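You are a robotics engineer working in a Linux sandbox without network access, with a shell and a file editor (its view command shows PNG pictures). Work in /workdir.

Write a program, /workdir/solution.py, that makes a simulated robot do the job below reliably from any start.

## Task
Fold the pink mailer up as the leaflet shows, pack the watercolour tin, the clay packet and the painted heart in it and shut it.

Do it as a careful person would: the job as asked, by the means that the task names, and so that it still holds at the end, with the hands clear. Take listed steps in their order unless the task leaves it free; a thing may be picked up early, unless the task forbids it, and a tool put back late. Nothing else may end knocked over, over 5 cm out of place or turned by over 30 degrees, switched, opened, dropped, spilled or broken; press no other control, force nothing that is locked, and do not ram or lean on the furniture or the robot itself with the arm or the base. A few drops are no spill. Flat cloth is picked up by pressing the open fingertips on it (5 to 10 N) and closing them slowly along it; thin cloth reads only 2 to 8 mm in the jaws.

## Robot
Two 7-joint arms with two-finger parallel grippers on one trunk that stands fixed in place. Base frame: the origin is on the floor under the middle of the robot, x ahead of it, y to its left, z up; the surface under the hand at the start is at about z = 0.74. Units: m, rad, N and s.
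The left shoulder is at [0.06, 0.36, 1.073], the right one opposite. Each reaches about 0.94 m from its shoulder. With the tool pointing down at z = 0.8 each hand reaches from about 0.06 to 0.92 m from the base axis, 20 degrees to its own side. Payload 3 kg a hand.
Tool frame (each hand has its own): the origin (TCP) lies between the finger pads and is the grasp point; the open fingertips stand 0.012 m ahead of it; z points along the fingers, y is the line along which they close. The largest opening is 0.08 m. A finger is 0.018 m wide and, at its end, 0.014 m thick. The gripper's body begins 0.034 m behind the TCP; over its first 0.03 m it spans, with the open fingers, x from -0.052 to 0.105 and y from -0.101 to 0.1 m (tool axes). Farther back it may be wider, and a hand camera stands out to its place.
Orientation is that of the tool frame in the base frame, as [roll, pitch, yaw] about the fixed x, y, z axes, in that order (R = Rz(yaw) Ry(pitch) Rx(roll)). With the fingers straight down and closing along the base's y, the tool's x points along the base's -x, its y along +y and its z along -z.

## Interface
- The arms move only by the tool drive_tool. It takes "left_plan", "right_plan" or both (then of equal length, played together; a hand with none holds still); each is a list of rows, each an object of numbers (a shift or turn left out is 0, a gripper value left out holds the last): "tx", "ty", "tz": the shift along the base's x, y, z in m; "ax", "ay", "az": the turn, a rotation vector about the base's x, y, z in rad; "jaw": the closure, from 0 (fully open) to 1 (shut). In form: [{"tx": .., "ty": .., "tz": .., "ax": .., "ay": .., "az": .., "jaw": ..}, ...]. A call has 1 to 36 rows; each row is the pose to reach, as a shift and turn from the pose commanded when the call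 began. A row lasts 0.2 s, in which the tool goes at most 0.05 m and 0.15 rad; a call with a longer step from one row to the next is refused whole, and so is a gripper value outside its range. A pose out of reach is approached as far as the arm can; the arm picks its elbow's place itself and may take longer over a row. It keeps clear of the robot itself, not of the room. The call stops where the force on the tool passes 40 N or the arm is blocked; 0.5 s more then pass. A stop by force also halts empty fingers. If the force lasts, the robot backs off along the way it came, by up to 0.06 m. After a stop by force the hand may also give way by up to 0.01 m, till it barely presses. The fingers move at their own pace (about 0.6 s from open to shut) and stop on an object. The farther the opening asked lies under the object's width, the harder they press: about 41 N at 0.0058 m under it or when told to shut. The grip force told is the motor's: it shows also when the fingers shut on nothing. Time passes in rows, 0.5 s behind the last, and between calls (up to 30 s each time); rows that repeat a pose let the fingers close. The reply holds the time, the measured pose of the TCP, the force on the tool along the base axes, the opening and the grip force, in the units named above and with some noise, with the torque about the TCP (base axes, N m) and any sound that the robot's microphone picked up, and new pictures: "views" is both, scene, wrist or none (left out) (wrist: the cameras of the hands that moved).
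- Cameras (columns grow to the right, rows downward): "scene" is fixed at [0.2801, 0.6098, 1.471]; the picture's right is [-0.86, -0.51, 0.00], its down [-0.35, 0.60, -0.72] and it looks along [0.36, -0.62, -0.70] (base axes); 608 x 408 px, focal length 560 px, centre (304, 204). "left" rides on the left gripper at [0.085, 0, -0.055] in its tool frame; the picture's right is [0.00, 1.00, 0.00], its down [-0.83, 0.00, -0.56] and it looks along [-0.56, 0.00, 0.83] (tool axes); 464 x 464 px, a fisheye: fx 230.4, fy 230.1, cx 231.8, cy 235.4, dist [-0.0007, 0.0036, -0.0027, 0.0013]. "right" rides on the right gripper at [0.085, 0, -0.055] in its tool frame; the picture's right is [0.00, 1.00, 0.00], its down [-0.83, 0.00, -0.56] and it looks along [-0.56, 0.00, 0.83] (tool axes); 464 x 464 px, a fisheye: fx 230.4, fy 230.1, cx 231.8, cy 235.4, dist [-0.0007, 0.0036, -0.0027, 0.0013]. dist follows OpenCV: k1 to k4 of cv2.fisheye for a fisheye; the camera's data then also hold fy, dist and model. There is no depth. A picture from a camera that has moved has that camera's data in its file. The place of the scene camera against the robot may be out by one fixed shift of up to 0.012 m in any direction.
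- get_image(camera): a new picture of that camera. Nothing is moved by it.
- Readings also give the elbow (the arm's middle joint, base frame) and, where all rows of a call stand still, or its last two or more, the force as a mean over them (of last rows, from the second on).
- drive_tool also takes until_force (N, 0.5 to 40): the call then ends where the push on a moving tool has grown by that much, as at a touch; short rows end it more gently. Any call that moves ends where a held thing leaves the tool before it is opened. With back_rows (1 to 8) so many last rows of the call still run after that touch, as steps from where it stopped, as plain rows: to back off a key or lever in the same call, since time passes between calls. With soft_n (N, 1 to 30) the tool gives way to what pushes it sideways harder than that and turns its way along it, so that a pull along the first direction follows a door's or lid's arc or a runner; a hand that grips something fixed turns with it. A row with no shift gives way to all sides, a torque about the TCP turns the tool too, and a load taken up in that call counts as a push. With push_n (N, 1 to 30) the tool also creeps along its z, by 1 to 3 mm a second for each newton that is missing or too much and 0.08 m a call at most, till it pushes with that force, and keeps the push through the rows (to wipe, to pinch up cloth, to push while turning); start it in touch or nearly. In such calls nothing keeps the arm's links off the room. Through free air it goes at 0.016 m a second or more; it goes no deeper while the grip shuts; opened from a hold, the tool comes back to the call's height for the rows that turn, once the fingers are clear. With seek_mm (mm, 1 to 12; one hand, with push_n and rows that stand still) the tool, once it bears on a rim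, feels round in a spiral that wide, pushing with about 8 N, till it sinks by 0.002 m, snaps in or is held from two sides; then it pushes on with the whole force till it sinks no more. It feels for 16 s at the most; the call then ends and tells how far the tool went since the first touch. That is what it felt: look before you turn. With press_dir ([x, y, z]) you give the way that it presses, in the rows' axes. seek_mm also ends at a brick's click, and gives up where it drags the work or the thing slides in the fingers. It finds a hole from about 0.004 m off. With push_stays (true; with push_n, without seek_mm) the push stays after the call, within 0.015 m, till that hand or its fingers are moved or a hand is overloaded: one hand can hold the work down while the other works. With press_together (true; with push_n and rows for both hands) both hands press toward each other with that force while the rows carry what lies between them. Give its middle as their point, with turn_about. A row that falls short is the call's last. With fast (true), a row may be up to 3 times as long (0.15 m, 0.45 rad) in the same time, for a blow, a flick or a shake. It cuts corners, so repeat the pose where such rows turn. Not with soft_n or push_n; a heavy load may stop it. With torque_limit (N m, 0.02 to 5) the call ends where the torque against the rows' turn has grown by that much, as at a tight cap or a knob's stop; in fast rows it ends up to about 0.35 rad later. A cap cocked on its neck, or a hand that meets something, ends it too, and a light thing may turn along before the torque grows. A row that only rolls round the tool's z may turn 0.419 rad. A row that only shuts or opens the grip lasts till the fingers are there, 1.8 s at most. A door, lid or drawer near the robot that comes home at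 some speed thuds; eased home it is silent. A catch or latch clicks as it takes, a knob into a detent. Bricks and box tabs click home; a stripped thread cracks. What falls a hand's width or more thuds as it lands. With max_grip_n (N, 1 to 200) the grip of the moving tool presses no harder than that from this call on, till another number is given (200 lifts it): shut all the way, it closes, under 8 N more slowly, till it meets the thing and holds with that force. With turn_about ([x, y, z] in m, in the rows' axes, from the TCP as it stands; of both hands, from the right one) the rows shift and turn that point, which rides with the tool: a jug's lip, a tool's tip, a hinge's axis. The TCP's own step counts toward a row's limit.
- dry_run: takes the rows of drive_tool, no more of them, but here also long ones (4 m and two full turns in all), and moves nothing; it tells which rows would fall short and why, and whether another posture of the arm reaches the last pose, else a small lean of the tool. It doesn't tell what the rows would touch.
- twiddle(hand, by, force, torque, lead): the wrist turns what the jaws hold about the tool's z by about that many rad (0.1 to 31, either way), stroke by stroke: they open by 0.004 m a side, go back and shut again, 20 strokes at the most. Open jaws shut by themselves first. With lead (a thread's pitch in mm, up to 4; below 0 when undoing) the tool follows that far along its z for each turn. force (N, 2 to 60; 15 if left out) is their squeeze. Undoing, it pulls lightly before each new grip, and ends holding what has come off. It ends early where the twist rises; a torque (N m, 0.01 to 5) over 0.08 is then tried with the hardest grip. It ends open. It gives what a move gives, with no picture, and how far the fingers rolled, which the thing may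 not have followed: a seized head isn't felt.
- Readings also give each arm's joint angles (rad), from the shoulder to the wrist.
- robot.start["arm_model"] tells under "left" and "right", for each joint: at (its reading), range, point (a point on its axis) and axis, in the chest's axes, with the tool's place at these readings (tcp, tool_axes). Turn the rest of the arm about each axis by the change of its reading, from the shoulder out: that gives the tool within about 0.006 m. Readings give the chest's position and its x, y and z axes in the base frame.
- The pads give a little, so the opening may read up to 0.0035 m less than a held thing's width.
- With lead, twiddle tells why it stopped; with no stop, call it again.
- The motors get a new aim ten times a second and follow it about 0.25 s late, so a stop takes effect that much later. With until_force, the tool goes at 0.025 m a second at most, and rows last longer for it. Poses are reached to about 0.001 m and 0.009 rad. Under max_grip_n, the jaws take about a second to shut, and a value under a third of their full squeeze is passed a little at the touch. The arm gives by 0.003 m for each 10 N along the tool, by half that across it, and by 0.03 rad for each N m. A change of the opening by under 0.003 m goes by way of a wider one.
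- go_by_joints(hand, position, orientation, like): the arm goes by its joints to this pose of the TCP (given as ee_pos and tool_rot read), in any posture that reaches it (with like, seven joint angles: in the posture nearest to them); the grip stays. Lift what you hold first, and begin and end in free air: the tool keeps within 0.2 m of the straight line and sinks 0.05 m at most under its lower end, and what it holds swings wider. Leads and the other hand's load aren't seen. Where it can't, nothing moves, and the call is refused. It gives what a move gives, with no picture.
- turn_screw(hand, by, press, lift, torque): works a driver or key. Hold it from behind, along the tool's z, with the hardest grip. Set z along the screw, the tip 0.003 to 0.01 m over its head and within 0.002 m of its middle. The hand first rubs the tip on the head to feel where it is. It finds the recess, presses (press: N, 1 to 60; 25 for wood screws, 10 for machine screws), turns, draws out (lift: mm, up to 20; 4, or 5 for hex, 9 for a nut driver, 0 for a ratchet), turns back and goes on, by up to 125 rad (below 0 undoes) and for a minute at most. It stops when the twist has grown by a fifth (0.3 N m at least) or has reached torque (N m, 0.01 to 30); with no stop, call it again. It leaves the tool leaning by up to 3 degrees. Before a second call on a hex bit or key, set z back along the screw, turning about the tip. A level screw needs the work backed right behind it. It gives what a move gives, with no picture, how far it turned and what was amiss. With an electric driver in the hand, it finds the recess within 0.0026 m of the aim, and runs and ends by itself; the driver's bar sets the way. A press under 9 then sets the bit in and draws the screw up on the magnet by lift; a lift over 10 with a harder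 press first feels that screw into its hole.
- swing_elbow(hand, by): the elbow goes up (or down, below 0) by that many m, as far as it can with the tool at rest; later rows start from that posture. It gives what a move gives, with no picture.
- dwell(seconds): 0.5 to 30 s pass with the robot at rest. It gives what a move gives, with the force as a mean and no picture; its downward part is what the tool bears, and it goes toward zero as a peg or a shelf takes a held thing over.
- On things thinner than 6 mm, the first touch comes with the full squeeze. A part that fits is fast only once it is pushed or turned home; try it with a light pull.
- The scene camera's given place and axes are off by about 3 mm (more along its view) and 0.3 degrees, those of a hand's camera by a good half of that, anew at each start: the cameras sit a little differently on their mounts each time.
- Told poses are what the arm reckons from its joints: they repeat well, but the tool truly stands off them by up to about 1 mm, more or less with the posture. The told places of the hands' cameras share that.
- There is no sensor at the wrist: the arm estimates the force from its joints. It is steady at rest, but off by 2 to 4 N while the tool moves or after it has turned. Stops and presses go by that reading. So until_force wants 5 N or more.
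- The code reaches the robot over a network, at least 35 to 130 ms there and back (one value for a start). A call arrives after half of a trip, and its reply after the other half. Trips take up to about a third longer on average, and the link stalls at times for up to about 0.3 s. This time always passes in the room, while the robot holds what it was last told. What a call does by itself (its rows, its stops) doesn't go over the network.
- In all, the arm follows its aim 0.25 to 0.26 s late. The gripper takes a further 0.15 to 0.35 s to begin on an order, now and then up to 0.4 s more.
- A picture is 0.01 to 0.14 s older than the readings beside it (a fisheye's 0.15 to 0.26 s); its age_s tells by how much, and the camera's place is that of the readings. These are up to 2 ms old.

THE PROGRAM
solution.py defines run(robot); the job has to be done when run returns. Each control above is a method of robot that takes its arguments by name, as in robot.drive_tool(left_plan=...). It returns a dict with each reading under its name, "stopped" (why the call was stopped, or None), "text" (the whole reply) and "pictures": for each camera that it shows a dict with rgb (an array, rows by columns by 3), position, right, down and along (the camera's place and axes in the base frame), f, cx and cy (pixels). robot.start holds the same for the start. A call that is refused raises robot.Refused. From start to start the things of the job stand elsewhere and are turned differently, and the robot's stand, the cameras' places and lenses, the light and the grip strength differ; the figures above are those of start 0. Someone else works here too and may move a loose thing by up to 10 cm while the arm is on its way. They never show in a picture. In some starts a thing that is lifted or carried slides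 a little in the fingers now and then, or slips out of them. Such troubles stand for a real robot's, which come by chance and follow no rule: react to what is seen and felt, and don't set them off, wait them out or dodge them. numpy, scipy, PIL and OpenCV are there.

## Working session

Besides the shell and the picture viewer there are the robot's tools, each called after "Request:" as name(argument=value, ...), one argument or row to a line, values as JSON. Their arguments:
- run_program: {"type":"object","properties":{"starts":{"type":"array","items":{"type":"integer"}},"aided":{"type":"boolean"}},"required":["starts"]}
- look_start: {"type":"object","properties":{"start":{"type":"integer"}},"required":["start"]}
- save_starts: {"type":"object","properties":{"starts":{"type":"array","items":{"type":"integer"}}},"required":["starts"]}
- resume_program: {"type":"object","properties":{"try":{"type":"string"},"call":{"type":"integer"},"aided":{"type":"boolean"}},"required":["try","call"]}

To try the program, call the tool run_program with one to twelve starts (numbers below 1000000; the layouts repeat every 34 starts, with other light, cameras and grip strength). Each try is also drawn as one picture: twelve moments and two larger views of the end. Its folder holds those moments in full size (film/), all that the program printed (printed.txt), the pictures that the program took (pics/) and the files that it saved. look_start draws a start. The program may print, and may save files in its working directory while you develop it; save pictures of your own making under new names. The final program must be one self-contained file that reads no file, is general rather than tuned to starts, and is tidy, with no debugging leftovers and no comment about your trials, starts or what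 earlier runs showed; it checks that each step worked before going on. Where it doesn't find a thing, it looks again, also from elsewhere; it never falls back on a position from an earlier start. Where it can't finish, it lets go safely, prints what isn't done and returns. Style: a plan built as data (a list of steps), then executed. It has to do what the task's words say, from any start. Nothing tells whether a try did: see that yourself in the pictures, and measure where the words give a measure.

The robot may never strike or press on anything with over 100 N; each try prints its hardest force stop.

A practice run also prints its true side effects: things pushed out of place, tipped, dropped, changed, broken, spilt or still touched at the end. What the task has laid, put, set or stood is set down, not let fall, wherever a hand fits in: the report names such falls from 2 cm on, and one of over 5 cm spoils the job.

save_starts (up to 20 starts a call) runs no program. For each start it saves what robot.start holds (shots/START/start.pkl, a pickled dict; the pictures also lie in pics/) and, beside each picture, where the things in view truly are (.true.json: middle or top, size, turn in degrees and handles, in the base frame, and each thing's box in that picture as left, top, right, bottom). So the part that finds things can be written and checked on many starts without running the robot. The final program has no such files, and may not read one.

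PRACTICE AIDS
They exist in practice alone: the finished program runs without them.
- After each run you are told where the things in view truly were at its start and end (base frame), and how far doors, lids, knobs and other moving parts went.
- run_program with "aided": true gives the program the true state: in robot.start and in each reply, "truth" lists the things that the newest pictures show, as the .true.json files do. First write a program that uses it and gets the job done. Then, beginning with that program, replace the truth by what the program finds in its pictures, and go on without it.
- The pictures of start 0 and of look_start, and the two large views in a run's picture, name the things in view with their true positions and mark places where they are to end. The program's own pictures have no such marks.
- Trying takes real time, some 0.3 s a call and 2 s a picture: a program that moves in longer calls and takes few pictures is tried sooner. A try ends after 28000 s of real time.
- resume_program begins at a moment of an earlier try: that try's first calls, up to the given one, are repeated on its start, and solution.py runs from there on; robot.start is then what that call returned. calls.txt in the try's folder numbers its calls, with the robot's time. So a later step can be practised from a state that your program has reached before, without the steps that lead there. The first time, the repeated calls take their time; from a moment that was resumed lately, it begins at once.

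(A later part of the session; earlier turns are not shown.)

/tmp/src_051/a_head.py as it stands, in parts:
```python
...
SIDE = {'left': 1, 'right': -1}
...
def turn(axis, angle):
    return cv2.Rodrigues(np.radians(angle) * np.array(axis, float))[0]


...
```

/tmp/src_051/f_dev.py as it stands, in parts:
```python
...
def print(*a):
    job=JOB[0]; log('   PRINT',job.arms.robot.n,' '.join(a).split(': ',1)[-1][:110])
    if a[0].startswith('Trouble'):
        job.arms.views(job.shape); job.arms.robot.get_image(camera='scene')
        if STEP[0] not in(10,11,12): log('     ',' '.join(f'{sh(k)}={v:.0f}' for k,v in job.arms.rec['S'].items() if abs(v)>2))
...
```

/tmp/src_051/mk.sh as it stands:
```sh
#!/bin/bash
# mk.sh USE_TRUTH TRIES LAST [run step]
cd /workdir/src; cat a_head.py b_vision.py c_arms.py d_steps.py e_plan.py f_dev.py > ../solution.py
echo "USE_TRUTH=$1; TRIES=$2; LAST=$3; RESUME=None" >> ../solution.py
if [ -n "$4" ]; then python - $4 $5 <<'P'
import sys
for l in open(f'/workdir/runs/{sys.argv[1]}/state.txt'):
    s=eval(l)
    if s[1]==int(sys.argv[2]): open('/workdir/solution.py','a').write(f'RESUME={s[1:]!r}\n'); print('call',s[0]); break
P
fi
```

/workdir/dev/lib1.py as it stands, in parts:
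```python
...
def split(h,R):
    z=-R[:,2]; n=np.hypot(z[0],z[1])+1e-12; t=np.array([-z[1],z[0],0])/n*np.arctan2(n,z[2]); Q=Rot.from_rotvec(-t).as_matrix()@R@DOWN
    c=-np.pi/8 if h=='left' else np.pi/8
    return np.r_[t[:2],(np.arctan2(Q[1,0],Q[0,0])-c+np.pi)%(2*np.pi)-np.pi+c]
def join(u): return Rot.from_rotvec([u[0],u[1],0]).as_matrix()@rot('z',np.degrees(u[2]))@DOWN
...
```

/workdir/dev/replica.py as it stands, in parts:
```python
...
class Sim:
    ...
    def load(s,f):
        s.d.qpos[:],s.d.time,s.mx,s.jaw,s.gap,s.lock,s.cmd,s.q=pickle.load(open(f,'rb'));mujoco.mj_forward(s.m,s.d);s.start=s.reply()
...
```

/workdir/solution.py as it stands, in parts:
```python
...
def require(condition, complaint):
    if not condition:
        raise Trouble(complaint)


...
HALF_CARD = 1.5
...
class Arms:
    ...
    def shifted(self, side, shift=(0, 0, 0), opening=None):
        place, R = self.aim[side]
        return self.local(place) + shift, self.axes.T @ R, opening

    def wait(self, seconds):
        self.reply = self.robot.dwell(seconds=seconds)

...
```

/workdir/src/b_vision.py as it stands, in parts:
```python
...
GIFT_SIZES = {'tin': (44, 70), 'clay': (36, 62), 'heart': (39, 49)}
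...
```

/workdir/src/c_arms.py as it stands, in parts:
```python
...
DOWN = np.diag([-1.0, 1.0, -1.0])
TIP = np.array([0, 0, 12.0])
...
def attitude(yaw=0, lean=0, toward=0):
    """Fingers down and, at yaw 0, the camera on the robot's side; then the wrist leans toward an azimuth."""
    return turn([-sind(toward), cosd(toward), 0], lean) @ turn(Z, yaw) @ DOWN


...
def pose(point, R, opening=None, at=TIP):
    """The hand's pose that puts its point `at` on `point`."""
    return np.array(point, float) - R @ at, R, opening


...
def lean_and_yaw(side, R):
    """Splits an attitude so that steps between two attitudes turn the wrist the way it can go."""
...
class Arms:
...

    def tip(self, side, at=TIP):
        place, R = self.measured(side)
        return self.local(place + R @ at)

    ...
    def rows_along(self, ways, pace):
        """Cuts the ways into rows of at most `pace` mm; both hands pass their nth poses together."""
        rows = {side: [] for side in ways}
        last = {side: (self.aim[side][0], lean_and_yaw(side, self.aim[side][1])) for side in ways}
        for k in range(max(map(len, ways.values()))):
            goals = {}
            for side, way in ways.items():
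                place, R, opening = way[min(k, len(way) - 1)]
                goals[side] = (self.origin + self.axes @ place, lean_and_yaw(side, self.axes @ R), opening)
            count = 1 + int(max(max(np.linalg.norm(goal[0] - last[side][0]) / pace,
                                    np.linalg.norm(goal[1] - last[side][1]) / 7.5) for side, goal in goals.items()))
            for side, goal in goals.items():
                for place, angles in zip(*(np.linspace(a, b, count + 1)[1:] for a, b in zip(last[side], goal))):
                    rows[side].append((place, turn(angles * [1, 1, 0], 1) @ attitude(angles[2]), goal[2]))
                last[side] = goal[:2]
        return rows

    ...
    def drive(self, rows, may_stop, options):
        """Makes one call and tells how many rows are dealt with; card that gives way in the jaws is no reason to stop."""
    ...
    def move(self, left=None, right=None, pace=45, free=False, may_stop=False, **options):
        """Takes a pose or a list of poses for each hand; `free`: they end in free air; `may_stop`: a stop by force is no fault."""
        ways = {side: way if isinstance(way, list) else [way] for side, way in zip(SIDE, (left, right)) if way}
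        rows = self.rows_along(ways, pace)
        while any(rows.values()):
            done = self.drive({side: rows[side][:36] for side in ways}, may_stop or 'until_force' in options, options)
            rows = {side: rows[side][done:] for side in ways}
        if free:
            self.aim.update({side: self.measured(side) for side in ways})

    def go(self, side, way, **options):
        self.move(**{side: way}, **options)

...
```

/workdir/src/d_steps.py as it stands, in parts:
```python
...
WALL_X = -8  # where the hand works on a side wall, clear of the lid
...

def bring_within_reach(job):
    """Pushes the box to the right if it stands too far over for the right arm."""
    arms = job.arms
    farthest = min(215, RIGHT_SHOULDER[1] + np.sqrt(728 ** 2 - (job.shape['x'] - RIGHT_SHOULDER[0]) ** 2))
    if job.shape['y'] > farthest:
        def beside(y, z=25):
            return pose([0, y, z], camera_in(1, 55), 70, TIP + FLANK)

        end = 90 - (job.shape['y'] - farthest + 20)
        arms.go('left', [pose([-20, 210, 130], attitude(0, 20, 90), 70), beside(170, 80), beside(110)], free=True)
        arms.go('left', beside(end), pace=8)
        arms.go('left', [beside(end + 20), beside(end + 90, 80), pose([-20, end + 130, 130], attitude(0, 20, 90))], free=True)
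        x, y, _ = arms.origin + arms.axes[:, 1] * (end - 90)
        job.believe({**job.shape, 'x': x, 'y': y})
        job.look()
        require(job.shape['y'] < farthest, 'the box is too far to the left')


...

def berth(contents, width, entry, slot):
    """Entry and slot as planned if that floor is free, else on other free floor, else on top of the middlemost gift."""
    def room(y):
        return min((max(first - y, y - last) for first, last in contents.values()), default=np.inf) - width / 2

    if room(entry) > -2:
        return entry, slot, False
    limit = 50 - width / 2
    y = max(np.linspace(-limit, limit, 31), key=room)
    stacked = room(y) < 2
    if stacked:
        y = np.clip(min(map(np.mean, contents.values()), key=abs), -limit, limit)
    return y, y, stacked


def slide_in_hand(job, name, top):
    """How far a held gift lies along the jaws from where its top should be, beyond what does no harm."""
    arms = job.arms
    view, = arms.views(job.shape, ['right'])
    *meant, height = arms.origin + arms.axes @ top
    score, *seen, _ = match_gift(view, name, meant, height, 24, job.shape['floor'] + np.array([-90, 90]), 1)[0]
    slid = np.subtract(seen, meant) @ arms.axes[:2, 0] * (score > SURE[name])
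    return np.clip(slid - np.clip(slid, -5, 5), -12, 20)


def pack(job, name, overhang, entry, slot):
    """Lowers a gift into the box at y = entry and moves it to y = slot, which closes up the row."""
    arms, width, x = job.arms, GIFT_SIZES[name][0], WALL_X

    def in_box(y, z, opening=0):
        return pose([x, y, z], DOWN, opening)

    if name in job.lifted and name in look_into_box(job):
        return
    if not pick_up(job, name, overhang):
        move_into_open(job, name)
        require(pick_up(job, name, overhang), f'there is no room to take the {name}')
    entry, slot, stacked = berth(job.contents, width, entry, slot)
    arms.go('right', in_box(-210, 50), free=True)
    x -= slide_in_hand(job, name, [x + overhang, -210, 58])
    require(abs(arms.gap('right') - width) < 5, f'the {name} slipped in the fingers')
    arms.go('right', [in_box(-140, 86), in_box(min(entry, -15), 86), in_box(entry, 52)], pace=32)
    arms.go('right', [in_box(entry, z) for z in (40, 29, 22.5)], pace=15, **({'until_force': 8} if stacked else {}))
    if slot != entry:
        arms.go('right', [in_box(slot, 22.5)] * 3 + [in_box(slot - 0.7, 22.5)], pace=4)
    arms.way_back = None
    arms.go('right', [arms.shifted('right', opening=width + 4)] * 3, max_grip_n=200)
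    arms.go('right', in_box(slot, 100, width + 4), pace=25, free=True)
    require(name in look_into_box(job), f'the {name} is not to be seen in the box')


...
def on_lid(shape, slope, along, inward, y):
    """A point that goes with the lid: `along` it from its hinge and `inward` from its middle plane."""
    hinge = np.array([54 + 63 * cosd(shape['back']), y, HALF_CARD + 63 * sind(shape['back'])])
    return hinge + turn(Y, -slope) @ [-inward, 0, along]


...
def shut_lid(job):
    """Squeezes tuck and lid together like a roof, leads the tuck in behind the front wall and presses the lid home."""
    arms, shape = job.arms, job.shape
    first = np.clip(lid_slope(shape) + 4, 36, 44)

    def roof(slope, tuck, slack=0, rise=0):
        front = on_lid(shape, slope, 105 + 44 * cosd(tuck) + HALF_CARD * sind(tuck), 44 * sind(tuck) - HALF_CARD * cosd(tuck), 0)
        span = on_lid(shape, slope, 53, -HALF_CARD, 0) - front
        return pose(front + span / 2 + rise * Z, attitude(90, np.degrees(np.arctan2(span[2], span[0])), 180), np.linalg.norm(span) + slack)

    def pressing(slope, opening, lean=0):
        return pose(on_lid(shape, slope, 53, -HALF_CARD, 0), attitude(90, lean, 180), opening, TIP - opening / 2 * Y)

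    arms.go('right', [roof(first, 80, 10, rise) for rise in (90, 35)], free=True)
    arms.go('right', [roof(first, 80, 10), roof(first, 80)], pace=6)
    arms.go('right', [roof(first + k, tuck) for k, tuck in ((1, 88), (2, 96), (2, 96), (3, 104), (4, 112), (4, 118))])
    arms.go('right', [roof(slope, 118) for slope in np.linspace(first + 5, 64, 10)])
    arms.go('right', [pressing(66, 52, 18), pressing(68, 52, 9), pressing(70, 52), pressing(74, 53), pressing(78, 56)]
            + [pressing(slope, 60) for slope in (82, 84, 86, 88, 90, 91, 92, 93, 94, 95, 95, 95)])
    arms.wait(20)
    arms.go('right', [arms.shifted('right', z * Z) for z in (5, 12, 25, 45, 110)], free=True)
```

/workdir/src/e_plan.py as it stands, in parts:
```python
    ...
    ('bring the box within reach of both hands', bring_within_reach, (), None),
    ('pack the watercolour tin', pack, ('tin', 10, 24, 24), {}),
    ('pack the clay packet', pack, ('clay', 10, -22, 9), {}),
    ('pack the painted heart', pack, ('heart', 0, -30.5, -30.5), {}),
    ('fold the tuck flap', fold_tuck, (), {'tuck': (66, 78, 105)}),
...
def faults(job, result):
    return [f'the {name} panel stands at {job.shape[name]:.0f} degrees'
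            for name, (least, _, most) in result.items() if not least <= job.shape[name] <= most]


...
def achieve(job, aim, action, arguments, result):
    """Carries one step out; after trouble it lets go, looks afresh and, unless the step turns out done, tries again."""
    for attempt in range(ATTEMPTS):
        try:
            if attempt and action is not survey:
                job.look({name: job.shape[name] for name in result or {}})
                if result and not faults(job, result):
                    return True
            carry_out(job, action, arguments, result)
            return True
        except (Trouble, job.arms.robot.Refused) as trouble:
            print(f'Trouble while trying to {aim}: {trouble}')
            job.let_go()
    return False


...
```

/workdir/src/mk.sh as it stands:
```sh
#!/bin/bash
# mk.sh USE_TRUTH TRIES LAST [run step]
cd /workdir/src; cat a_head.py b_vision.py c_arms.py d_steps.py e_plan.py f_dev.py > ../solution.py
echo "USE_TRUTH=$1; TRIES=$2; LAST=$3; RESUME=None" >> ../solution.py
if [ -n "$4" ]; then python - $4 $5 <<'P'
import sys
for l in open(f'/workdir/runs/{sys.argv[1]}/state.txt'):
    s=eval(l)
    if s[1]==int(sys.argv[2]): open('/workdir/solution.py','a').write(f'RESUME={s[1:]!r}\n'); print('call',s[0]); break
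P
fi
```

```bash
cd /workdir && for d in runs/058* runs/051*; do grep shut_lid $d/q.txt | tail -2 | head -1 | sed 's/ Q .*//; s/.* | //; s/\[[ 0-9.]* \([0-9.]*\) *\]/\1/' | tr '\n' ' '; grep -A9 "^17 " $d/log.txt | grep -o "lid=[0-9/]*" | tr '\n' ' '; echo -n "; "; done; python - <<'E'
p='src/c_arms.py'; t=open(p).read()
def rep(a,b):
    global t
    assert t.count(a)==1,a
    t=t.replace(a,b)
rep('"""Cuts the ways into rows of at most','"""Cuts ways through the room into rows of at most')
rep("goals[side] = (self.origin + self.axes @ place, lean_and_yaw(side, self.axes @ R), opening)","goals[side] = (place, lean_and_yaw(side, R), opening)")
rep('''        ways = {side: way if isinstance(way, list) else [way] for side, way in zip(SIDE, (left, right)) if way}
        rows = self.rows_along(ways, pace)
        while any(rows.values()):
            done = self.drive({side: rows[side][:36] for side in ways}, may_stop or 'until_force' in options, options)
            rows = {side: rows[side][done:] for side in ways}
''','''        ways = {side: self.in_room(way if isinstance(way, list) else [way]) for side, way in zip(SIDE, (left, right)) if way}
        while any(ways.values()):
            rows = self.rows_along(ways, pace)
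            done = self.drive({side: rows[side][:36] for side in ways}, may_stop or 'until_force' in options, options)
            ways = {side: rows[side][done:] for side in ways}
''')
rep('''    def tip(self, side, at=TIP):
''','''    def in_room(self, way):
        return [(self.origin + self.axes @ place, self.axes @ R, opening) for place, R, opening in way]

    def tip(self, side, at=TIP):
''')
open(p,'w').write(t)
p='src/d_steps.py'; t=open(p).read()
rep('''def bring_within_reach(job):
''','''PAD_RANGE = 50  # how far from the box's middle the pads of an upright hand can go


def bring_within_reach(job):
''')
rep("limit = 50 - width / 2","limit = PAD_RANGE - width / 2")
rep('''    """Lowers a gift into the box at y = entry and moves it to y = slot, which closes up the row."""
    arms, width, x = job.arms, GIFT_SIZES[name][0], WALL_X

    def in_box(y, z, opening=0):
        return pose([x, y, z], DOWN, opening)
''','''    """Lowers a gift into the box at y = entry and moves it to y = slot, so that the row leaves room for the lid's wings."""
    arms, width, x = job.arms, GIFT_SIZES[name][0], WALL_X

    def beside_box(y, z):
        return pose([x, y, z], DOWN, 0)

    def in_box(y, z, opening=0):
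        return pose([x, y, z], attitude(0, np.interp(width / 2 - y - PAD_RANGE, [0, 7.5], [0, 12]), 90), opening)
''')
rep("arms.go('right', in_box(-210, 50), free=True)","arms.go('right', beside_box(-210, 50), free=True)")
rep("[in_box(-140, 86), in_box(min","[beside_box(-140, 86), in_box(min")
open(p,'w').write(t)
p='src/e_plan.py'; t=open(p).read()
rep("('clay', 10, -22, 9)","('clay', 10, -22, 2)")
rep("('heart', 0, -30.5, -30.5)","('heart', 0, -38, -38)")
open(p,'w').write(t)
E
```

```text
76.8 F[-1 -2  9] g59.4 lid=87 ; 75.8 F[-2 -1  3] g60.3 lid=109 ; 75.9 F[ 0 -1  6] g59.6 lid=86 ;  F[0 1 4] g59.8 lid=85 ; 75.9 F[-1 -2  7] g60.2 lid=99 ; 76.1 F[ 0 -2  9] g60.1 lid=86/91 ; 75.9 F[ 1 -1  4] g59.9 lid=88 ; 75.7 F[ 0 -2  7] g60.3 lid=99 ; 76.1 F[0 0 8] g60.0 lid=107/91 ; 75.4 F[ 1 -2  5] g59.9 lid=97/91 ; 75.9 F[2 0 6] g59.8 lid=98 ; 75.4 F[-2  3  7] g60.3 lid=87/91 ; ; 75.9 F[0 0 6] g60.3 lid=86/91 ; 75.5 F[0 0 6] g60.5 lid=86 ; 76.2 F[-2 -2  8] g60.4 lid=86/91 ; 75.8 F[-1 -3  7] g59.7 lid=86/91 ; ; 75.9 F[-1  0  7] g59.8 lid=85 ; 75.5 F[1 1 5] g60.2 lid=88/91 ;  F[ 3 -1  5] g59.8 lid=86 ; 75.8 F[-2 -2  6] g60.1 lid=86 ; 76.2 F[-2 -1  6] g59.5 lid=86 ; 76.1 F[1 0 4] g60.4 lid=86 ; 
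```

```bash
cd /workdir && python - <<'E'
def rep(a,b):
    global t
    assert t.count(a)==1,a
    t=t.replace(a,b)
p='src/d_steps.py'; t=open(p).read()
rep('''    arms.wait(20)
    arms.go('right', [arms.shifted('right', z * Z) for z in (5, 12, 25, 45, 110)], free=True)
''','''    arms.wait(20)
    proud = arms.tip('right')[2] - on_lid(shape, 90, 53, -HALF_CARD, 0)[2]
    arms.go('right', [arms.shifted('right', z * Z) for z in (5, 12, 25, 45, 110)], free=True)
    require(proud < 1.5, 'the lid does not go home')
''')
open(p,'w').write(t)
p='src/e_plan.py'; t=open(p).read()
rep('''                if result and not faults(job, result):
''','''                if result and not faults(job, result) and action is not shut_lid:  # only touch tells that the lid is home
''')
open(p,'w').write(t)
E
src/mk.sh 0 4 17; python -m py_compile solution.py
```

```text
(no output)
```

Request:
run_program(
  starts=[175,129,157,171],
  aided=true,
)

```text
start 175: the program ran to its end; ended at 516 s after 251 calls; force stops 4, the hardest at 46 N; side effects: none; picture: runs/069_start175/film.png
truly, at the start (base frame, m): pink mailer middle [0.608, 0.107, 0.741], turned -88.0 degrees; watercolour tin middle [0.735, -0.303, 0.754], turned -81.0 degrees; pink mailer inside top [0.612, 0.107, 0.743], turned -88.0 degrees; clay packet middle [0.65, -0.31, 0.754], turned -90.0 degrees; painted heart middle [0.565, -0.317, 0.754], turned -75.0 degrees; gift board middle [0.65, -0.31, 0.743], turned -85.0 degrees; pink mailer left back ear middle [0.689, 0.218, 0.741], turned to 0.0 degrees (shut 90.0, open 0.0); flower centre middle [0.597, -0.585, 0.747], turned 0.0 degrees; flower centre middle [0.543, -0.585, 0.747], turned 0.0 degrees; pink mailer back wall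 middle [0.694, 0.109, 0.741], turned to -0.0 degrees (shut 90.0, open 0.0); pink mailer left outer wall middle [0.605, 0.227, 0.741], turned to -0.0 degrees (shut 90.0, open 0.0); flower centre middle [0.651, -0.585, 0.747], turned 0.0 degrees; pink mailer left wall top middle [0.604, 0.262, 0.741], turned to 0.0 degrees (shut 90.0, open 0.0); pink mailer left lid wing middle [0.775, 0.212, 0.741], turned to 0.0 degrees (shut 90.0, open 0.0); tallest stem middle [0.655, -0.658, 0.827], turned -90.0 degrees; short stem middle [0.547, -0.658, 0.807], turned -90.0 degrees
truly, at the end (base frame, m): pink mailer middle [0.581, 0.091, 0.741], turned -92.0 degrees; watercolour tin middle [0.735, -0.303, 0.754], turned -81.0 degrees; pink mailer inside top [0.585, 0.091, 0.743], turned -92.0 degrees; clay packet middle [0.65, -0.31, 0.754], turned -90.0 degrees; painted heart middle [0.565, -0.317, 0.754], turned -75.0 degrees; pink mailer left lid wing middle [0.644, 0.189, 0.857], turned to 0.1 degrees (shut 90.0, open 0.0); pink mailer left inner wall middle [0.585, 0.24, 0.795], turned to -0.4 degrees (shut 90.0, open 0.0); pink mailer right wall top middle [0.578, 0.006, 0.805], turned to 89.5 degrees (shut 90.0, open 0.0); pink mailer right lid wing middle [0.638, -0.011, 0.857], turned to 0.1 degrees (shut 90.0, open 0.0); pink mailer tuck flap middle [0.645, 0.089, 0.937], turned to 1.2 degrees (shut 90.0, open 0.0); pink mailer left wall top middle [0.585, 0.24, 0.761], turned to 75.1 degrees (shut 90.0, open 0.0); pink mailer left front ear middle [0.551, 0.184, 0.773], turned to 72.4 degrees (shut 90.0, open 0.0); pink mailer right inner wall middle [0.579, 0.009, 0.774], turned to 89.8 degrees (shut 90.0, open 0.0); pink mailer right outer wall middle [0.578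, 0.002, 0.773], turned to 89.5 degrees (shut 90.0, open 0.0); pink mailer left back ear middle [0.617, 0.182, 0.773], turned to 72.1 degrees (shut 90.0, open 0.0); pink mailer lid middle [0.641, 0.089, 0.857], turned to 0.4 degrees (shut 90.0, open 0.0)
truly, parts that move: pink mailer left back ear turns from 90 (shut) to 0 (open) degrees: 0 at the start, -1.4 to 122.7 on the way, 72.1 at the end; pink mailer back wall turns from 90 (shut) to 0 (open) degrees: -0 at the start, -0 to 91.2 on the way, 86.8 at the end; pink mailer left outer wall turns from 90 (shut) to 0 (open) degrees: -0 at the start, -0.2 to 36.1 on the way, 21.9 at the end; pink mailer left wall top turns from 90 (shut) to 0 (open) degrees: 0 at the start, -0.5 to 133 on the way, 75.1 at the end; pink mailer left lid wing turns from 90 (shut) to 0 (open) degrees: 0 at the start, 0 to 0.1 on the way, 0.1 at the end; pink mailer lid turns from 90 (shut) to 0 (open) degrees: -0 at the start, -0 to 10.4 on the way, 0.4 at the end; pink mailer left inner wall turns from 90 (shut) to 0 (open) degrees: 0 at the start, -15.7 to 10.7 on the way, -0.4 at the end; pink mailer left front ear turns from 90 (shut) to 0 (open) degrees: -0 at the start, -6.7 to 123.2 on the way, 72.4 at the end

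start 129: the program ran to its end; ended at 642 s after 324 calls; force stops 0; side effects: painted heart was let fall 2 cm into its place; picture: runs/069_start129/film.png
truly, at the start (base frame, m): pink mailer middle [0.563, 0.175, 0.741], turned -90.0 degrees; watercolour tin middle [0.637, -0.148, 0.754], turned -78.0 degrees; pink mailer inside top [0.567, 0.175, 0.743], turned -90.0 degrees; clay packet middle [0.553, -0.161, 0.754], turned -87.0 degrees; painted heart middle [0.468, -0.173, 0.754], turned -72.0 degrees; pink mailer front wall middle [0.478, 0.175, 0.741], turned to 0.0 degrees (shut 90.0, open 0.0); pink mailer left front ear middle [0.479, 0.284, 0.741], turned to -0.0 degrees (shut 90.0, open 0.0); pink mailer left outer wall middle [0.563, 0.295, 0.741], turned to -0.0 degrees (shut 90.0, open 0.0); pink mailer left wall top middle [0.563, 0.33, 0.741], turned to 0.0 degrees (shut 90.0, open 0.0); pink mailer right front ear middle [0.479, 0.066, 0.741], turned to -0.0 degrees (shut 90.0, open 0.0); pink mailer left inner wall middle [0.563, 0.364, 0.741], turned to 0.0 degrees (shut 90.0, open 0.0); pink mailer back wall middle [0.649, 0.175, 0.741], turned to -0.0 degrees (shut 90.0, open 0.0); pink mailer left back ear middle [0.647, 0.284, 0.741], turned to 0.0 degrees (shut 90.0, open 0.0); pink mailer right outer wall middle [0.563, 0.055, 0.741], turned to -0.0 degrees (shut 90.0, open 0.0); pink mailer right wall top middle [0.563, 0.02, 0.741], turned to 0.0 degrees (shut 90.0, open 0.0); pink mailer right back ear middle [0.647, 0.066, 0.741], turned to 0.0 degrees (shut 90.0, open 0.0)
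truly, at the end (base frame, m): pink mailer right wall top middle [0.488, 0.112, 0.805], turned to 89.6 degrees (shut 90.0, open 0.0); pink mailer left wall top middle [0.477, 0.282, 0.805], turned to 90.0 degrees (shut 90.0, open 0.0); pink mailer right outer wall middle [0.488, 0.109, 0.773], turned to 89.6 degrees (shut 90.0, open 0.0); pink mailer left outer wall middle [0.477, 0.286, 0.773], turned to 89.6 degrees (shut 90.0, open 0.0); pink mailer right inner wall middle [0.488, 0.116, 0.774], turned to 89.8 degrees (shut 90.0, open 0.0); pink mailer left inner wall middle [0.477, 0.279, 0.774], turned to 89.3 degrees (shut 90.0, open 0.0); gift board middle [0.553, -0.161, 0.743], turned -82.0 degrees; pink mailer lid middle [0.483, 0.197, 0.802], turned to 91.3 degrees (shut 90.0, open 0.0); pink mailer tuck flap middle [0.431, 0.194, 0.772], turned to 88.2 degrees (shut 90.0, open 0.0); pink mailer front wall middle [0.427, 0.194, 0.773], turned to 86.7 degrees (shut 90.0, open 0.0); yellow napkin middle [0.808, 0.581, 0.764], its own corners [[0.841, 0.567, 0.744], [0.88, 0.504, 0.751], [0.726, 0.631, 0.741], [0.82, 0.646, 0.74]], 21% lying open
truly, parts that move: pink mailer front wall turns from 90 (shut) to 0 (open) degrees: 0 at the start, 0 to 140 on the way, 86.7 at the end; pink mailer left front ear turns from 90 (shut) to 0 (open) degrees: -0 at the start, -7.2 to 128.5 on the way, 89.4 at the end; pink mailer left outer wall turns from 90 (shut) to 0 (open) degrees: -0 at the start, -0.1 to 90.4 on the way, 89.6 at the end; pink mailer left wall top turns from 90 (shut) to 0 (open) degrees: 0 at the start, -0.6 to 92.7 on the way, 90 at the end; pink mailer right front ear turns from 90 (shut) to 0 (open) degrees: -0 at the start, -7.2 to 126.9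 on the way, 89.4 at the end; pink mailer left inner wall turns from 90 (shut) to 0 (open) degrees: 0 at the start, 0 to 105.2 on the way, 89.3 at the end; pink mailer back wall turns from 90 (shut) to 0 (open) degrees: -0 at the start, -0 to 91.2 on the way, 91.2 at the end; pink mailer left back ear turns from 90 (shut) to 0 (open) degrees: 0 at the start, -1.3 to 126.3 on the way, 89.5 at the end

start 157: the program ran to its end; ended at 672 s after 328 calls; force stops 0; side effects: none; picture: runs/069_start157/film.png
truly, at the start (base frame, m): pink mailer middle [0.59, 0.201, 0.741], turned -88.0 degrees; watercolour tin middle [0.678, -0.159, 0.754], turned -90.0 degrees; pink mailer inside top [0.594, 0.201, 0.743], turned -88.0 degrees; clay packet middle [0.594, -0.153, 0.754], turned -99.0 degrees; painted heart middle [0.508, -0.147, 0.754], turned -84.0 degrees; gift board middle [0.594, -0.153, 0.743], turned -94.0 degrees; pink mailer right inner wall middle [0.596, 0.012, 0.741], turned to 0.0 degrees (shut 90.0, open 0.0); pink mailer left front ear middle [0.503, 0.307, 0.741], turned to -0.0 degrees (shut 90.0, open 0.0); pink mailer front wall middle [0.505, 0.198, 0.741], turned to 0.0 degrees (shut 90.0, open 0.0); pink mailer right wall top middle [0.595, 0.046, 0.741], turned to 0.0 degrees (shut 90.0, open 0.0); pink mailer left outer wall middle [0.586, 0.321, 0.741], turned to -0.0 degrees (shut 90.0, open 0.0); pink mailer left wall top middle [0.585, 0.356, 0.741], turned to 0.0 degrees (shut 90.0, open 0.0); pink mailer left inner wall middle [0.584, 0.39, 0.741], turned to 0.0 degrees (shut 90.0, open 0.0); pink mailer right outer wall middle [0.594, 0.081, 0.741], turned to -0.0 degrees (shut 90.0, open 0.0); pink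 mailer right front ear middle [0.509, 0.09, 0.741], turned to -0.0 degrees (shut 90.0, open 0.0); pink mailer left back ear middle [0.671, 0.312, 0.741], turned to 0.0 degrees (shut 90.0, open 0.0)
truly, at the end (base frame, m): pink mailer left wall top middle [0.502, 0.274, 0.805], turned to 89.2 degrees (shut 90.0, open 0.0); pink mailer right wall top middle [0.499, 0.103, 0.805], turned to 89.5 degrees (shut 90.0, open 0.0); pink mailer left outer wall middle [0.502, 0.277, 0.773], turned to 89.6 degrees (shut 90.0, open 0.0); pink mailer right outer wall middle [0.499, 0.1, 0.773], turned to 89.6 degrees (shut 90.0, open 0.0); pink mailer right lid wing middle [0.5, 0.111, 0.779], turned to 89.0 degrees (shut 90.0, open 0.0); pink mailer left inner wall middle [0.502, 0.27, 0.774], turned to 90.1 degrees (shut 90.0, open 0.0); pink mailer right inner wall middle [0.499, 0.107, 0.774], turned to 89.9 degrees (shut 90.0, open 0.0); gift board middle [0.594, -0.153, 0.743], turned -94.0 degrees; pink mailer lid middle [0.501, 0.189, 0.802], turned to 91.3 degrees (shut 90.0, open 0.0); pink mailer front wall middle [0.445, 0.19, 0.773], turned to 86.4 degrees (shut 90.0, open 0.0); yellow napkin middle [0.858, 0.581, 0.764], its own corners [[0.891, 0.567, 0.744], [0.93, 0.504, 0.751], [0.776, 0.631, 0.741], [0.87, 0.646, 0.74]], 21% lying open
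truly, parts that move: pink mailer right inner wall turns from 90 (shut) to 0 (open) degrees: 0 at the start, 0 to 108.7 on the way, 89.9 at the end; pink mailer left front ear turns from 90 (shut) to 0 (open) degrees: -0 at the start, -7.3 to 130.5 on the way, 89.4 at the end; pink mailer front wall turns from 90 (shut) to 0 (open) degrees: 0 at the start, 0 to 140 on the way, 86.4 at the end; pink mailer right wall top turns from 90 (shut) to 0 (open) degrees: 0 at the start, -0.5 to 97.4 on the way, 89.5 at the end; pink mailer left outer wall turns from 90 (shut) to 0 (open) degrees: -0 at the start, -0 to 90.4 on the way, 89.6 at the end; pink mailer left wall top turns from 90 (shut) to 0 (open) degrees: 0 at the start, -0.5 to 95.3 on the way, 89.2 at the end; pink mailer left inner wall turns from 90 (shut) to 0 (open) degrees: 0 at the start, 0 to 109 on the way, 90.1 at the end; pink mailer right outer wall turns from 90 (shut) to 0 (open) degrees: -0 at the start, -0 to 90.4 on the way, 89.6 at the end

start 171: the program ran to its end; ended at 661 s after 324 calls; force stops 0; side effects: none; picture: runs/069_start171/film.png
truly, at the start (base frame, m): pink mailer middle [0.643, 0.204, 0.741], turned -91.0 degrees; watercolour tin middle [0.735, -0.188, 0.754], turned -88.0 degrees; pink mailer inside top [0.647, 0.204, 0.743], turned -91.0 degrees; clay packet middle [0.65, -0.186, 0.754], turned -97.0 degrees; painted heart middle [0.564, -0.184, 0.754], turned -82.0 degrees; pink mailer front wall middle [0.558, 0.206, 0.741], turned to 0.0 degrees (shut 90.0, open 0.0); pink mailer left front ear middle [0.561, 0.314, 0.741], turned to -0.0 degrees (shut 90.0, open 0.0); pink mailer left outer wall middle [0.645, 0.324, 0.741],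 turned to -0.0 degrees (shut 90.0, open 0.0); pink mailer left wall top middle [0.646, 0.359, 0.741], turned to 0.0 degrees (shut 90.0, open 0.0); pink mailer right front ear middle [0.557, 0.097, 0.741], turned to -0.0 degrees (shut 90.0, open 0.0); pink mailer back wall middle [0.729, 0.202, 0.741], turned to -0.0 degrees (shut 90.0, open 0.0); pink mailer left back ear middle [0.729, 0.311, 0.741], turned to 0.0 degrees (shut 90.0, open 0.0); pink mailer right outer wall middle [0.641, 0.084, 0.741], turned to -0.0 degrees (shut 90.0, open 0.0); pink mailer left inner wall middle [0.647, 0.393, 0.741], turned to 0.0 degrees (shut 90.0, open 0.0); gift board middle [0.65, -0.186, 0.743], turned -92.0 degrees; pink mailer right wall top middle [0.64, 0.049, 0.741], turned to 0.0 degrees (shut 90.0, open 0.0)
truly, at the end (base frame, m): pink mailer left wall top middle [0.554, 0.227, 0.805], turned to 89.7 degrees (shut 90.0, open 0.0); pink mailer right wall top middle [0.551, 0.057, 0.805], turned to 89.6 degrees (shut 90.0, open 0.0); pink mailer left outer wall middle [0.554, 0.23, 0.773], turned to 89.6 degrees (shut 90.0, open 0.0); pink mailer right outer wall middle [0.551, 0.053, 0.773], turned to 89.6 degrees (shut 90.0, open 0.0); pink mailer left lid wing middle [0.555, 0.219, 0.779], turned to 89.0 degrees (shut 90.0, open 0.0); pink mailer right inner wall middle [0.551, 0.061, 0.774], turned to 89.7 degrees (shut 90.0, open 0.0); gift board middle [0.65, -0.186, 0.743], turned -92.0 degrees; pink mailer lid middle [0.553, 0.142, 0.802], turned to 91.3 degrees (shut 90.0, open 0.0); pink mailer tuck flap middle [0.501, 0.143, 0.772], turned to 88.2 degrees (shut 90.0, open 0.0); pink mailer front wall middle [0.497, 0.143, 0.773], turned to 86.6 degrees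 (shut 90.0, open 0.0); flower centre middle [0.543, -0.485, 0.747], turned 0.0 degrees; flower centre middle [0.597, -0.485, 0.747], turned 0.0 degrees
truly, parts that move: pink mailer front wall turns from 90 (shut) to 0 (open) degrees: 0 at the start, 0 to 139.9 on the way, 86.6 at the end; pink mailer left front ear turns from 90 (shut) to 0 (open) degrees: -0 at the start, -7.1 to 130.6 on the way, 89.4 at the end; pink mailer left outer wall turns from 90 (shut) to 0 (open) degrees: -0 at the start, -0.1 to 90.4 on the way, 89.6 at the end; pink mailer left wall top turns from 90 (shut) to 0 (open) degrees: 0 at the start, -0.6 to 95 on the way, 89.7 at the end; pink mailer right front ear turns from 90 (shut) to 0 (open) degrees: -0 at the start, -7.1 to 128.5 on the way, 89.4 at the end; pink mailer back wall turns from 90 (shut) to 0 (open) degrees: -0 at the start, -0 to 91.2 on the way, 91.2 at the end; pink mailer left back ear turns from 90 (shut) to 0 (open) degrees: 0 at the start, -1.4 to 126.3 on the way, 89.5 at the end; pink mailer right outer wall turns from 90 (shut) to 0 (open) degrees: -0 at the start, -0.1 to 90.4 on the way, 89.6 at the end
```

```bash
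cd /workdir && python dev/S.py; cat > dev/gy2.py <<'E'
import glob,pickle,os,sys,re
import numpy as np
sys.path.insert(0,'dev'); import final_v2 as M
for d in sorted(glob.glob(f'runs/{sys.argv[1]}*')):
    out={}
    for p in sorted(glob.glob(d+'/v*.pkl')):
        r=pickle.load(open(p,'rb')); S=r['S']
        if r['step'] in(11,12,16,17) and 'x' in S:
            for n in('watercolour tin','clay packet','painted heart'):
                if n in r['T']:
                    t=r['T'][n]; c=np.array(t['centre'][:2])*1000-[S['x'],S['y']]; q=M.turn(M.Z,S['floor'])[:2,:2].T@c
                    if abs(q[1])<90: out[r['step'],n.split()[-1][0]]=f"{q[0]:.0f},{q[1]:.0f},{t['centre'][2]*1000-740:.0f}"+(f"t{t['tilt']}" if t['tilt'] else '')
    print(os.path.basename(d),' '.join(f'{k[0]}{k[1]}:{v}' for k,v in out.items()))
    L=[l for l in open(d+'/q.txt') if ' pack:' in l][-4:]
    print('   ',' ; '.join(re.sub(r'\s+',' ',l.split(' | ')[1].split(' Q')[0]) for l in L))
E
python dev/gy2.py 069
```

```text
08:07
069_start129 | RT=91/90 | LT=91/91 | 12:held 0.95 4 | lid=98 | OK | 17:END 642.1
069_start157 | RT=91/90 | LT=91/90 | lid=86/91 | OK | 17:END 671.6
069_start171 | RT=91/90 | LT=87/90 | 12:MOVED 262 painted heart [  1. 115.  35.] | lid=86 | OK | 17:END 660.7
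069_start175 | RT=91/91 | 8:!! 174 lock_side 894 ['stopped in row 2 (left hand): the force on the tool passed its limit at 42 N (the readings are from after the stop); the commanded pose is now the  | 8:PRINT 174 stopped in row 2 (left hand): the force on the tool passed its limit at 42 N (the readings are from after the | 8:RFE=89 LFE=76 LT=119 LBE=75 RT=90 LO=26 front=87 RI=90 RO=90 x=576 y=108 | LT=1/69 | 8:!! 198 lock_side 894 ['stopped in row 3 (left hand): the force on the tool passed its limit at 41 N (the readings are from after the stop); the commanded pose is now the  | 8:PRINT 198 stopped in row 3 (left hand): the force on the tool passed its limit at 41 N (the readings are from after the | 8:LFE=74 LBE=74 RT=90 front=88 RI=90 LO=20 LT=121 RO=90 RBE=89 RFE=89 x=578 y=102 | LT=2/72 | 8:!! 222 lock_side 894 ['stopped in row 2 (left hand): the force on the tool passed its limit at 46 N (the readings are from after the stop); the commanded pose is now the  | 8:PRINT 222 stopped in row 2 (left hand): the force on the tool passed its limit at 46 N (the readings are from after the | 8:LFE=75 LBE=75 front=88 RT=90 RI=90 LO=22 LT=121 RO=90 RBE=89 RFE=89 x=580 y=96 | LT=3/75 | 8:!! 244 raise_side 861 ['stopped in row 2 (left hand): the force on the tool passed its limit at 40 N (the readings are from after the stop); the commanded pose is now the | 8:PRINT 244 stopped in row 2 (left hand): the force on the tool passed its limit at 40 N (the readings are from after the | 8:LFE=74 RT=90 front=87 LBE=75 RI=90 LT=121 LO=22 RO=90 RBE=89 RFE=89 floor=-2 x=582 y=89 | 8:PRINT 251 fold and lock the left wall; bring the box within reach of both hands; pack the watercolour tin; pack the clay | 8:END 516.0
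069_start129 11t:2,42,11 11p:2,1,11 12t:2,46,11 12p:2,3,11 12h:-11,-40,11 16t:1,45,11 16p:2,2,11 16h:-13,-40,11 17t:2,47,11 17p:3,3,11 17h:-12,-41,11
    [493.2 159.8 63.6] F[ 0 0 -1] g39.2 ; [492.9 160.4 38.5] F[ 0 -1 8] g39.2 ; [492.8 160.4 38.9] F[1 1 1] g43.2 ; [492.6 159.3 112. ] F[ 0 2 -1] g43.2
069_start157 11t:1,43,11 11p:2,1,11 12t:1,43,11 12p:2,3,11 12h:-10,-38,11 16t:-0,43,11 16p:0,3,11 16h:-11,-38,11 17p:3,4,11 17h:-9,-40,11
    [506.6 152.2 63.5] F[3 4 3] g38.9 ; [506.8 153.2 37.9] F[2 2 9] g38.9 ; [506.7 153.5 38.2] F[1 5 5] g42.9 ; [506.2 151.5 111.4] F[1 5 4] g42.9
069_start171 11t:3,41,11 11p:1,1,11 12t:3,50,11 12p:2,9,11 12h:-7,-39,11 16t:1,50,11 16p:-1,9,11 16h:-9,-39,11 17t:1,52,11 17p:0,10,11 17h:-8,-40,11
    [561.6 105.7 64.2] F[2 0 3] g38.8 ; [561.8 105.6 37.6] F[2 0 8] g38.8 ; [561.9 105.6 38. ] F[3 1 3] g42.8 ; [561.3 104.7 111.5] F[4 0 2] g42.8
069_start175 
    
```

```bash
cd /workdir && python - <<'E'
def rep(a,b):
    global t
    assert t.count(a)==1,a
    t=t.replace(a,b)
p='src/d_steps.py'; t=open(p).read()
a=t.index('def berth('); b=t.index('def slide_in_hand')
t=t[:a]+'''def berth(contents, width, stations):
    """The stations as planned if the floor at the first is free, else other free floor, else the top of the middlemost gift."""
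    def room(y):
        return min((max(first - y, y - last) for first, last in contents.values()), default=np.inf) - width / 2

    if room(stations[0]) > 0:
        return stations
    limit = PAD_RANGE - width / 2
    y = max(np.linspace(-limit, limit, 61), key=room)
    return [y if room(y) > -2 else np.clip(min(map(np.mean, contents.values()), key=abs), -limit, limit)]


'''+t[b:]
rep('''def pack(job, name, overhang, entry, slot):
    """Lowers a gift into the box at y = entry and moves it to y = slot, so that the row leaves room for the lid's wings."""''',
'''def pack(job, name, overhang, planned):
    """Lowers a gift into the box and leads it through stations along y; on the way it may push another gift aside."""''')
rep('''        return pose([x, y, z], attitude(0, np.interp(width / 2 - y - PAD_RANGE, [0, 7.5], [0, 12]), 90), opening)
''','''        lean = 1.6 * max(0, width / 2 - y - PAD_RANGE)  # keeps the finger's root off the right wall
        return pose([x, y, z - 0.25 * lean], attitude(0, lean, 90), opening)
''')
rep("    entry, slot, stacked = berth(job.contents, width, entry, slot)\n","    stations = berth(job.contents, width, planned)\n    entry, slot = stations[0], stations[-1]\n")
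rep("**({'until_force': 8} if stacked else {}))","**({} if stations is planned else {'until_force': 8}))")
rep("[in_box(slot, 22.5)] * 3 + [in_box(slot - 0.7, 22.5)], pace=4)","[in_box(y, 22.5) for y in stations[1:] for _ in range(3)], pace=4)")
open(p,'w').write(t)
p='src/e_plan.py'; t=open(p).read()
rep("('tin', 10, 24, 24)","('tin', 10, [24])")
rep("('clay', 10, -22, 2)","('clay', 10, [-22, 4, -20, -41])")
rep("('heart', 0, -38, -38)","('heart', 0, [0])")
open(p,'w').write(t)
E
for r in 175 171; do echo $r; n=$(grep "^8 " runs/069_start$r/log.txt | sed 's/.*call=\([0-9]*\).*/\1/'); grep -B1 "^8 " runs/069_start$r/log.txt | head -1 | cut -c1-150; awk -v n=$n '$1>n+2 && $1<n+12' runs/069_start$r/q.txt | sed 's/ Q .*//; s/ t=[0-9.]*//; s/  */ /g; s/raise_side//'; done; ls runs/069_start175/film | tr '\n' ' '
```

```text
175
   fit q=0.96 1s x=572.2(+0.7) y=118.8(+0.8) floor=2.4(+0.1) front=84 back=89 RFE=88/89 RBE=88 RO=88/90 RT=91/91 RI=90/89
165 :850 [554. 365.3 71.1] F[3 1 1] g0.0 | [515.2 56.8 57.3] F[ 2 -4 0] g2.8
166 :852 [553.8 364.7 23. ] F[ 3 -1 2] g0.0 | [517.9 49.5 63.7] F[ 2 -4 0] g2.8
167 :854 [554.7 337. 22.5] F[3 0 1] g0.0 | [518. 49.6 63.8] F[ 2 -4 -1] g2.8
168 :855 [554.6 337.1 22.5] F[3 0 0] g0.0 | [517.6 56. 57.6] F[ 3 -7 3] g2.8
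169 :856 [558.6 250.4 109.5] F[2 1 3] g0.0 | [517.5 56.7 57.4] F[ 4 -6 2] g2.8
170 :857 [553.7 351.5 68. ] F[ 0 -2 2] g0.0 | [517.2 56.8 57.4] F[ 3 -5 4] g2.8
171 :858 [558.5 252.6 72.6] F[0 3 2] g74.0 | [517.2 56.2 57.4] F[ 1 -5 4] g2.8
172 :860 [562.2 217.2 81.6] F[ 0 13 12] g58.3 | [518.2 52.6 57.4] F[ 0 -14 3] g2.8
173 :861 [564.6 212. 78.7] F[-3 25 28] g62.6 | [519. 49.5 58.2] F[ -1 -20 5] g2.8
171
   fit q=0.98 1s x=567.3(-0.2) y=190.4(-1.1) floor=1.0(-0.2) front=85 back=91 RFE=91/89 RBE=84 RO=87/90 RT=91/90 RI=90/89
164 :850 [554.5 436.7 71.4] F[ 3 -2 -1] g0.0 | [509.4 129.7 57.1] F[-2 0 -1] g2.8
165 :852 [555.2 437.1 22.6] F[ 2 -1 0] g0.0 | [512.1 122.5 62.9] F[-2 0 -1] g2.8
166 :854 [555.4 409.3 22.4] F[ 2 0 -2] g0.0 | [512.3 122.4 62.9] F[-3 0 0] g2.8
167 :855 [555.2 409.7 22.2] F[3 0 0] g0.0 | [511.8 129.7 57.3] F[-3 -2 3] g2.8
168 :856 [556.8 323.1 109. ] F[4 1 0] g0.0 | [512. 129.7 57.2] F[-3 -1 3] g2.8
169 :857 [555.6 424.2 67.9] F[ 1 1 -1] g0.0 | [511.8 129.8 57.2] F[-4 1 4] g2.8
170 :858 [556.8 323. 71.9] F[2 2 1] g74.0 | [511.8 129.6 57.2] F[-3 0 3] g2.8
171 :860 [557.8 282. 77.3] F[0 5 1] g57.6 | [512.4 128.7 57.2] F[-3 -3 2] g2.8
172 :861 [557.9 269. 67.8] F[0 2 1] g62.4 | [512.2 129.2 57.2] F[-1 -2 1] g2.8
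00_0s.png 01_30s.png 02_56s.png 03_86s.png 04_119s.png 05_159s.png 06_199s.png 07_247s.png 08_309s.png 09_389s.png 10_461s.png 11_516s.png 
```

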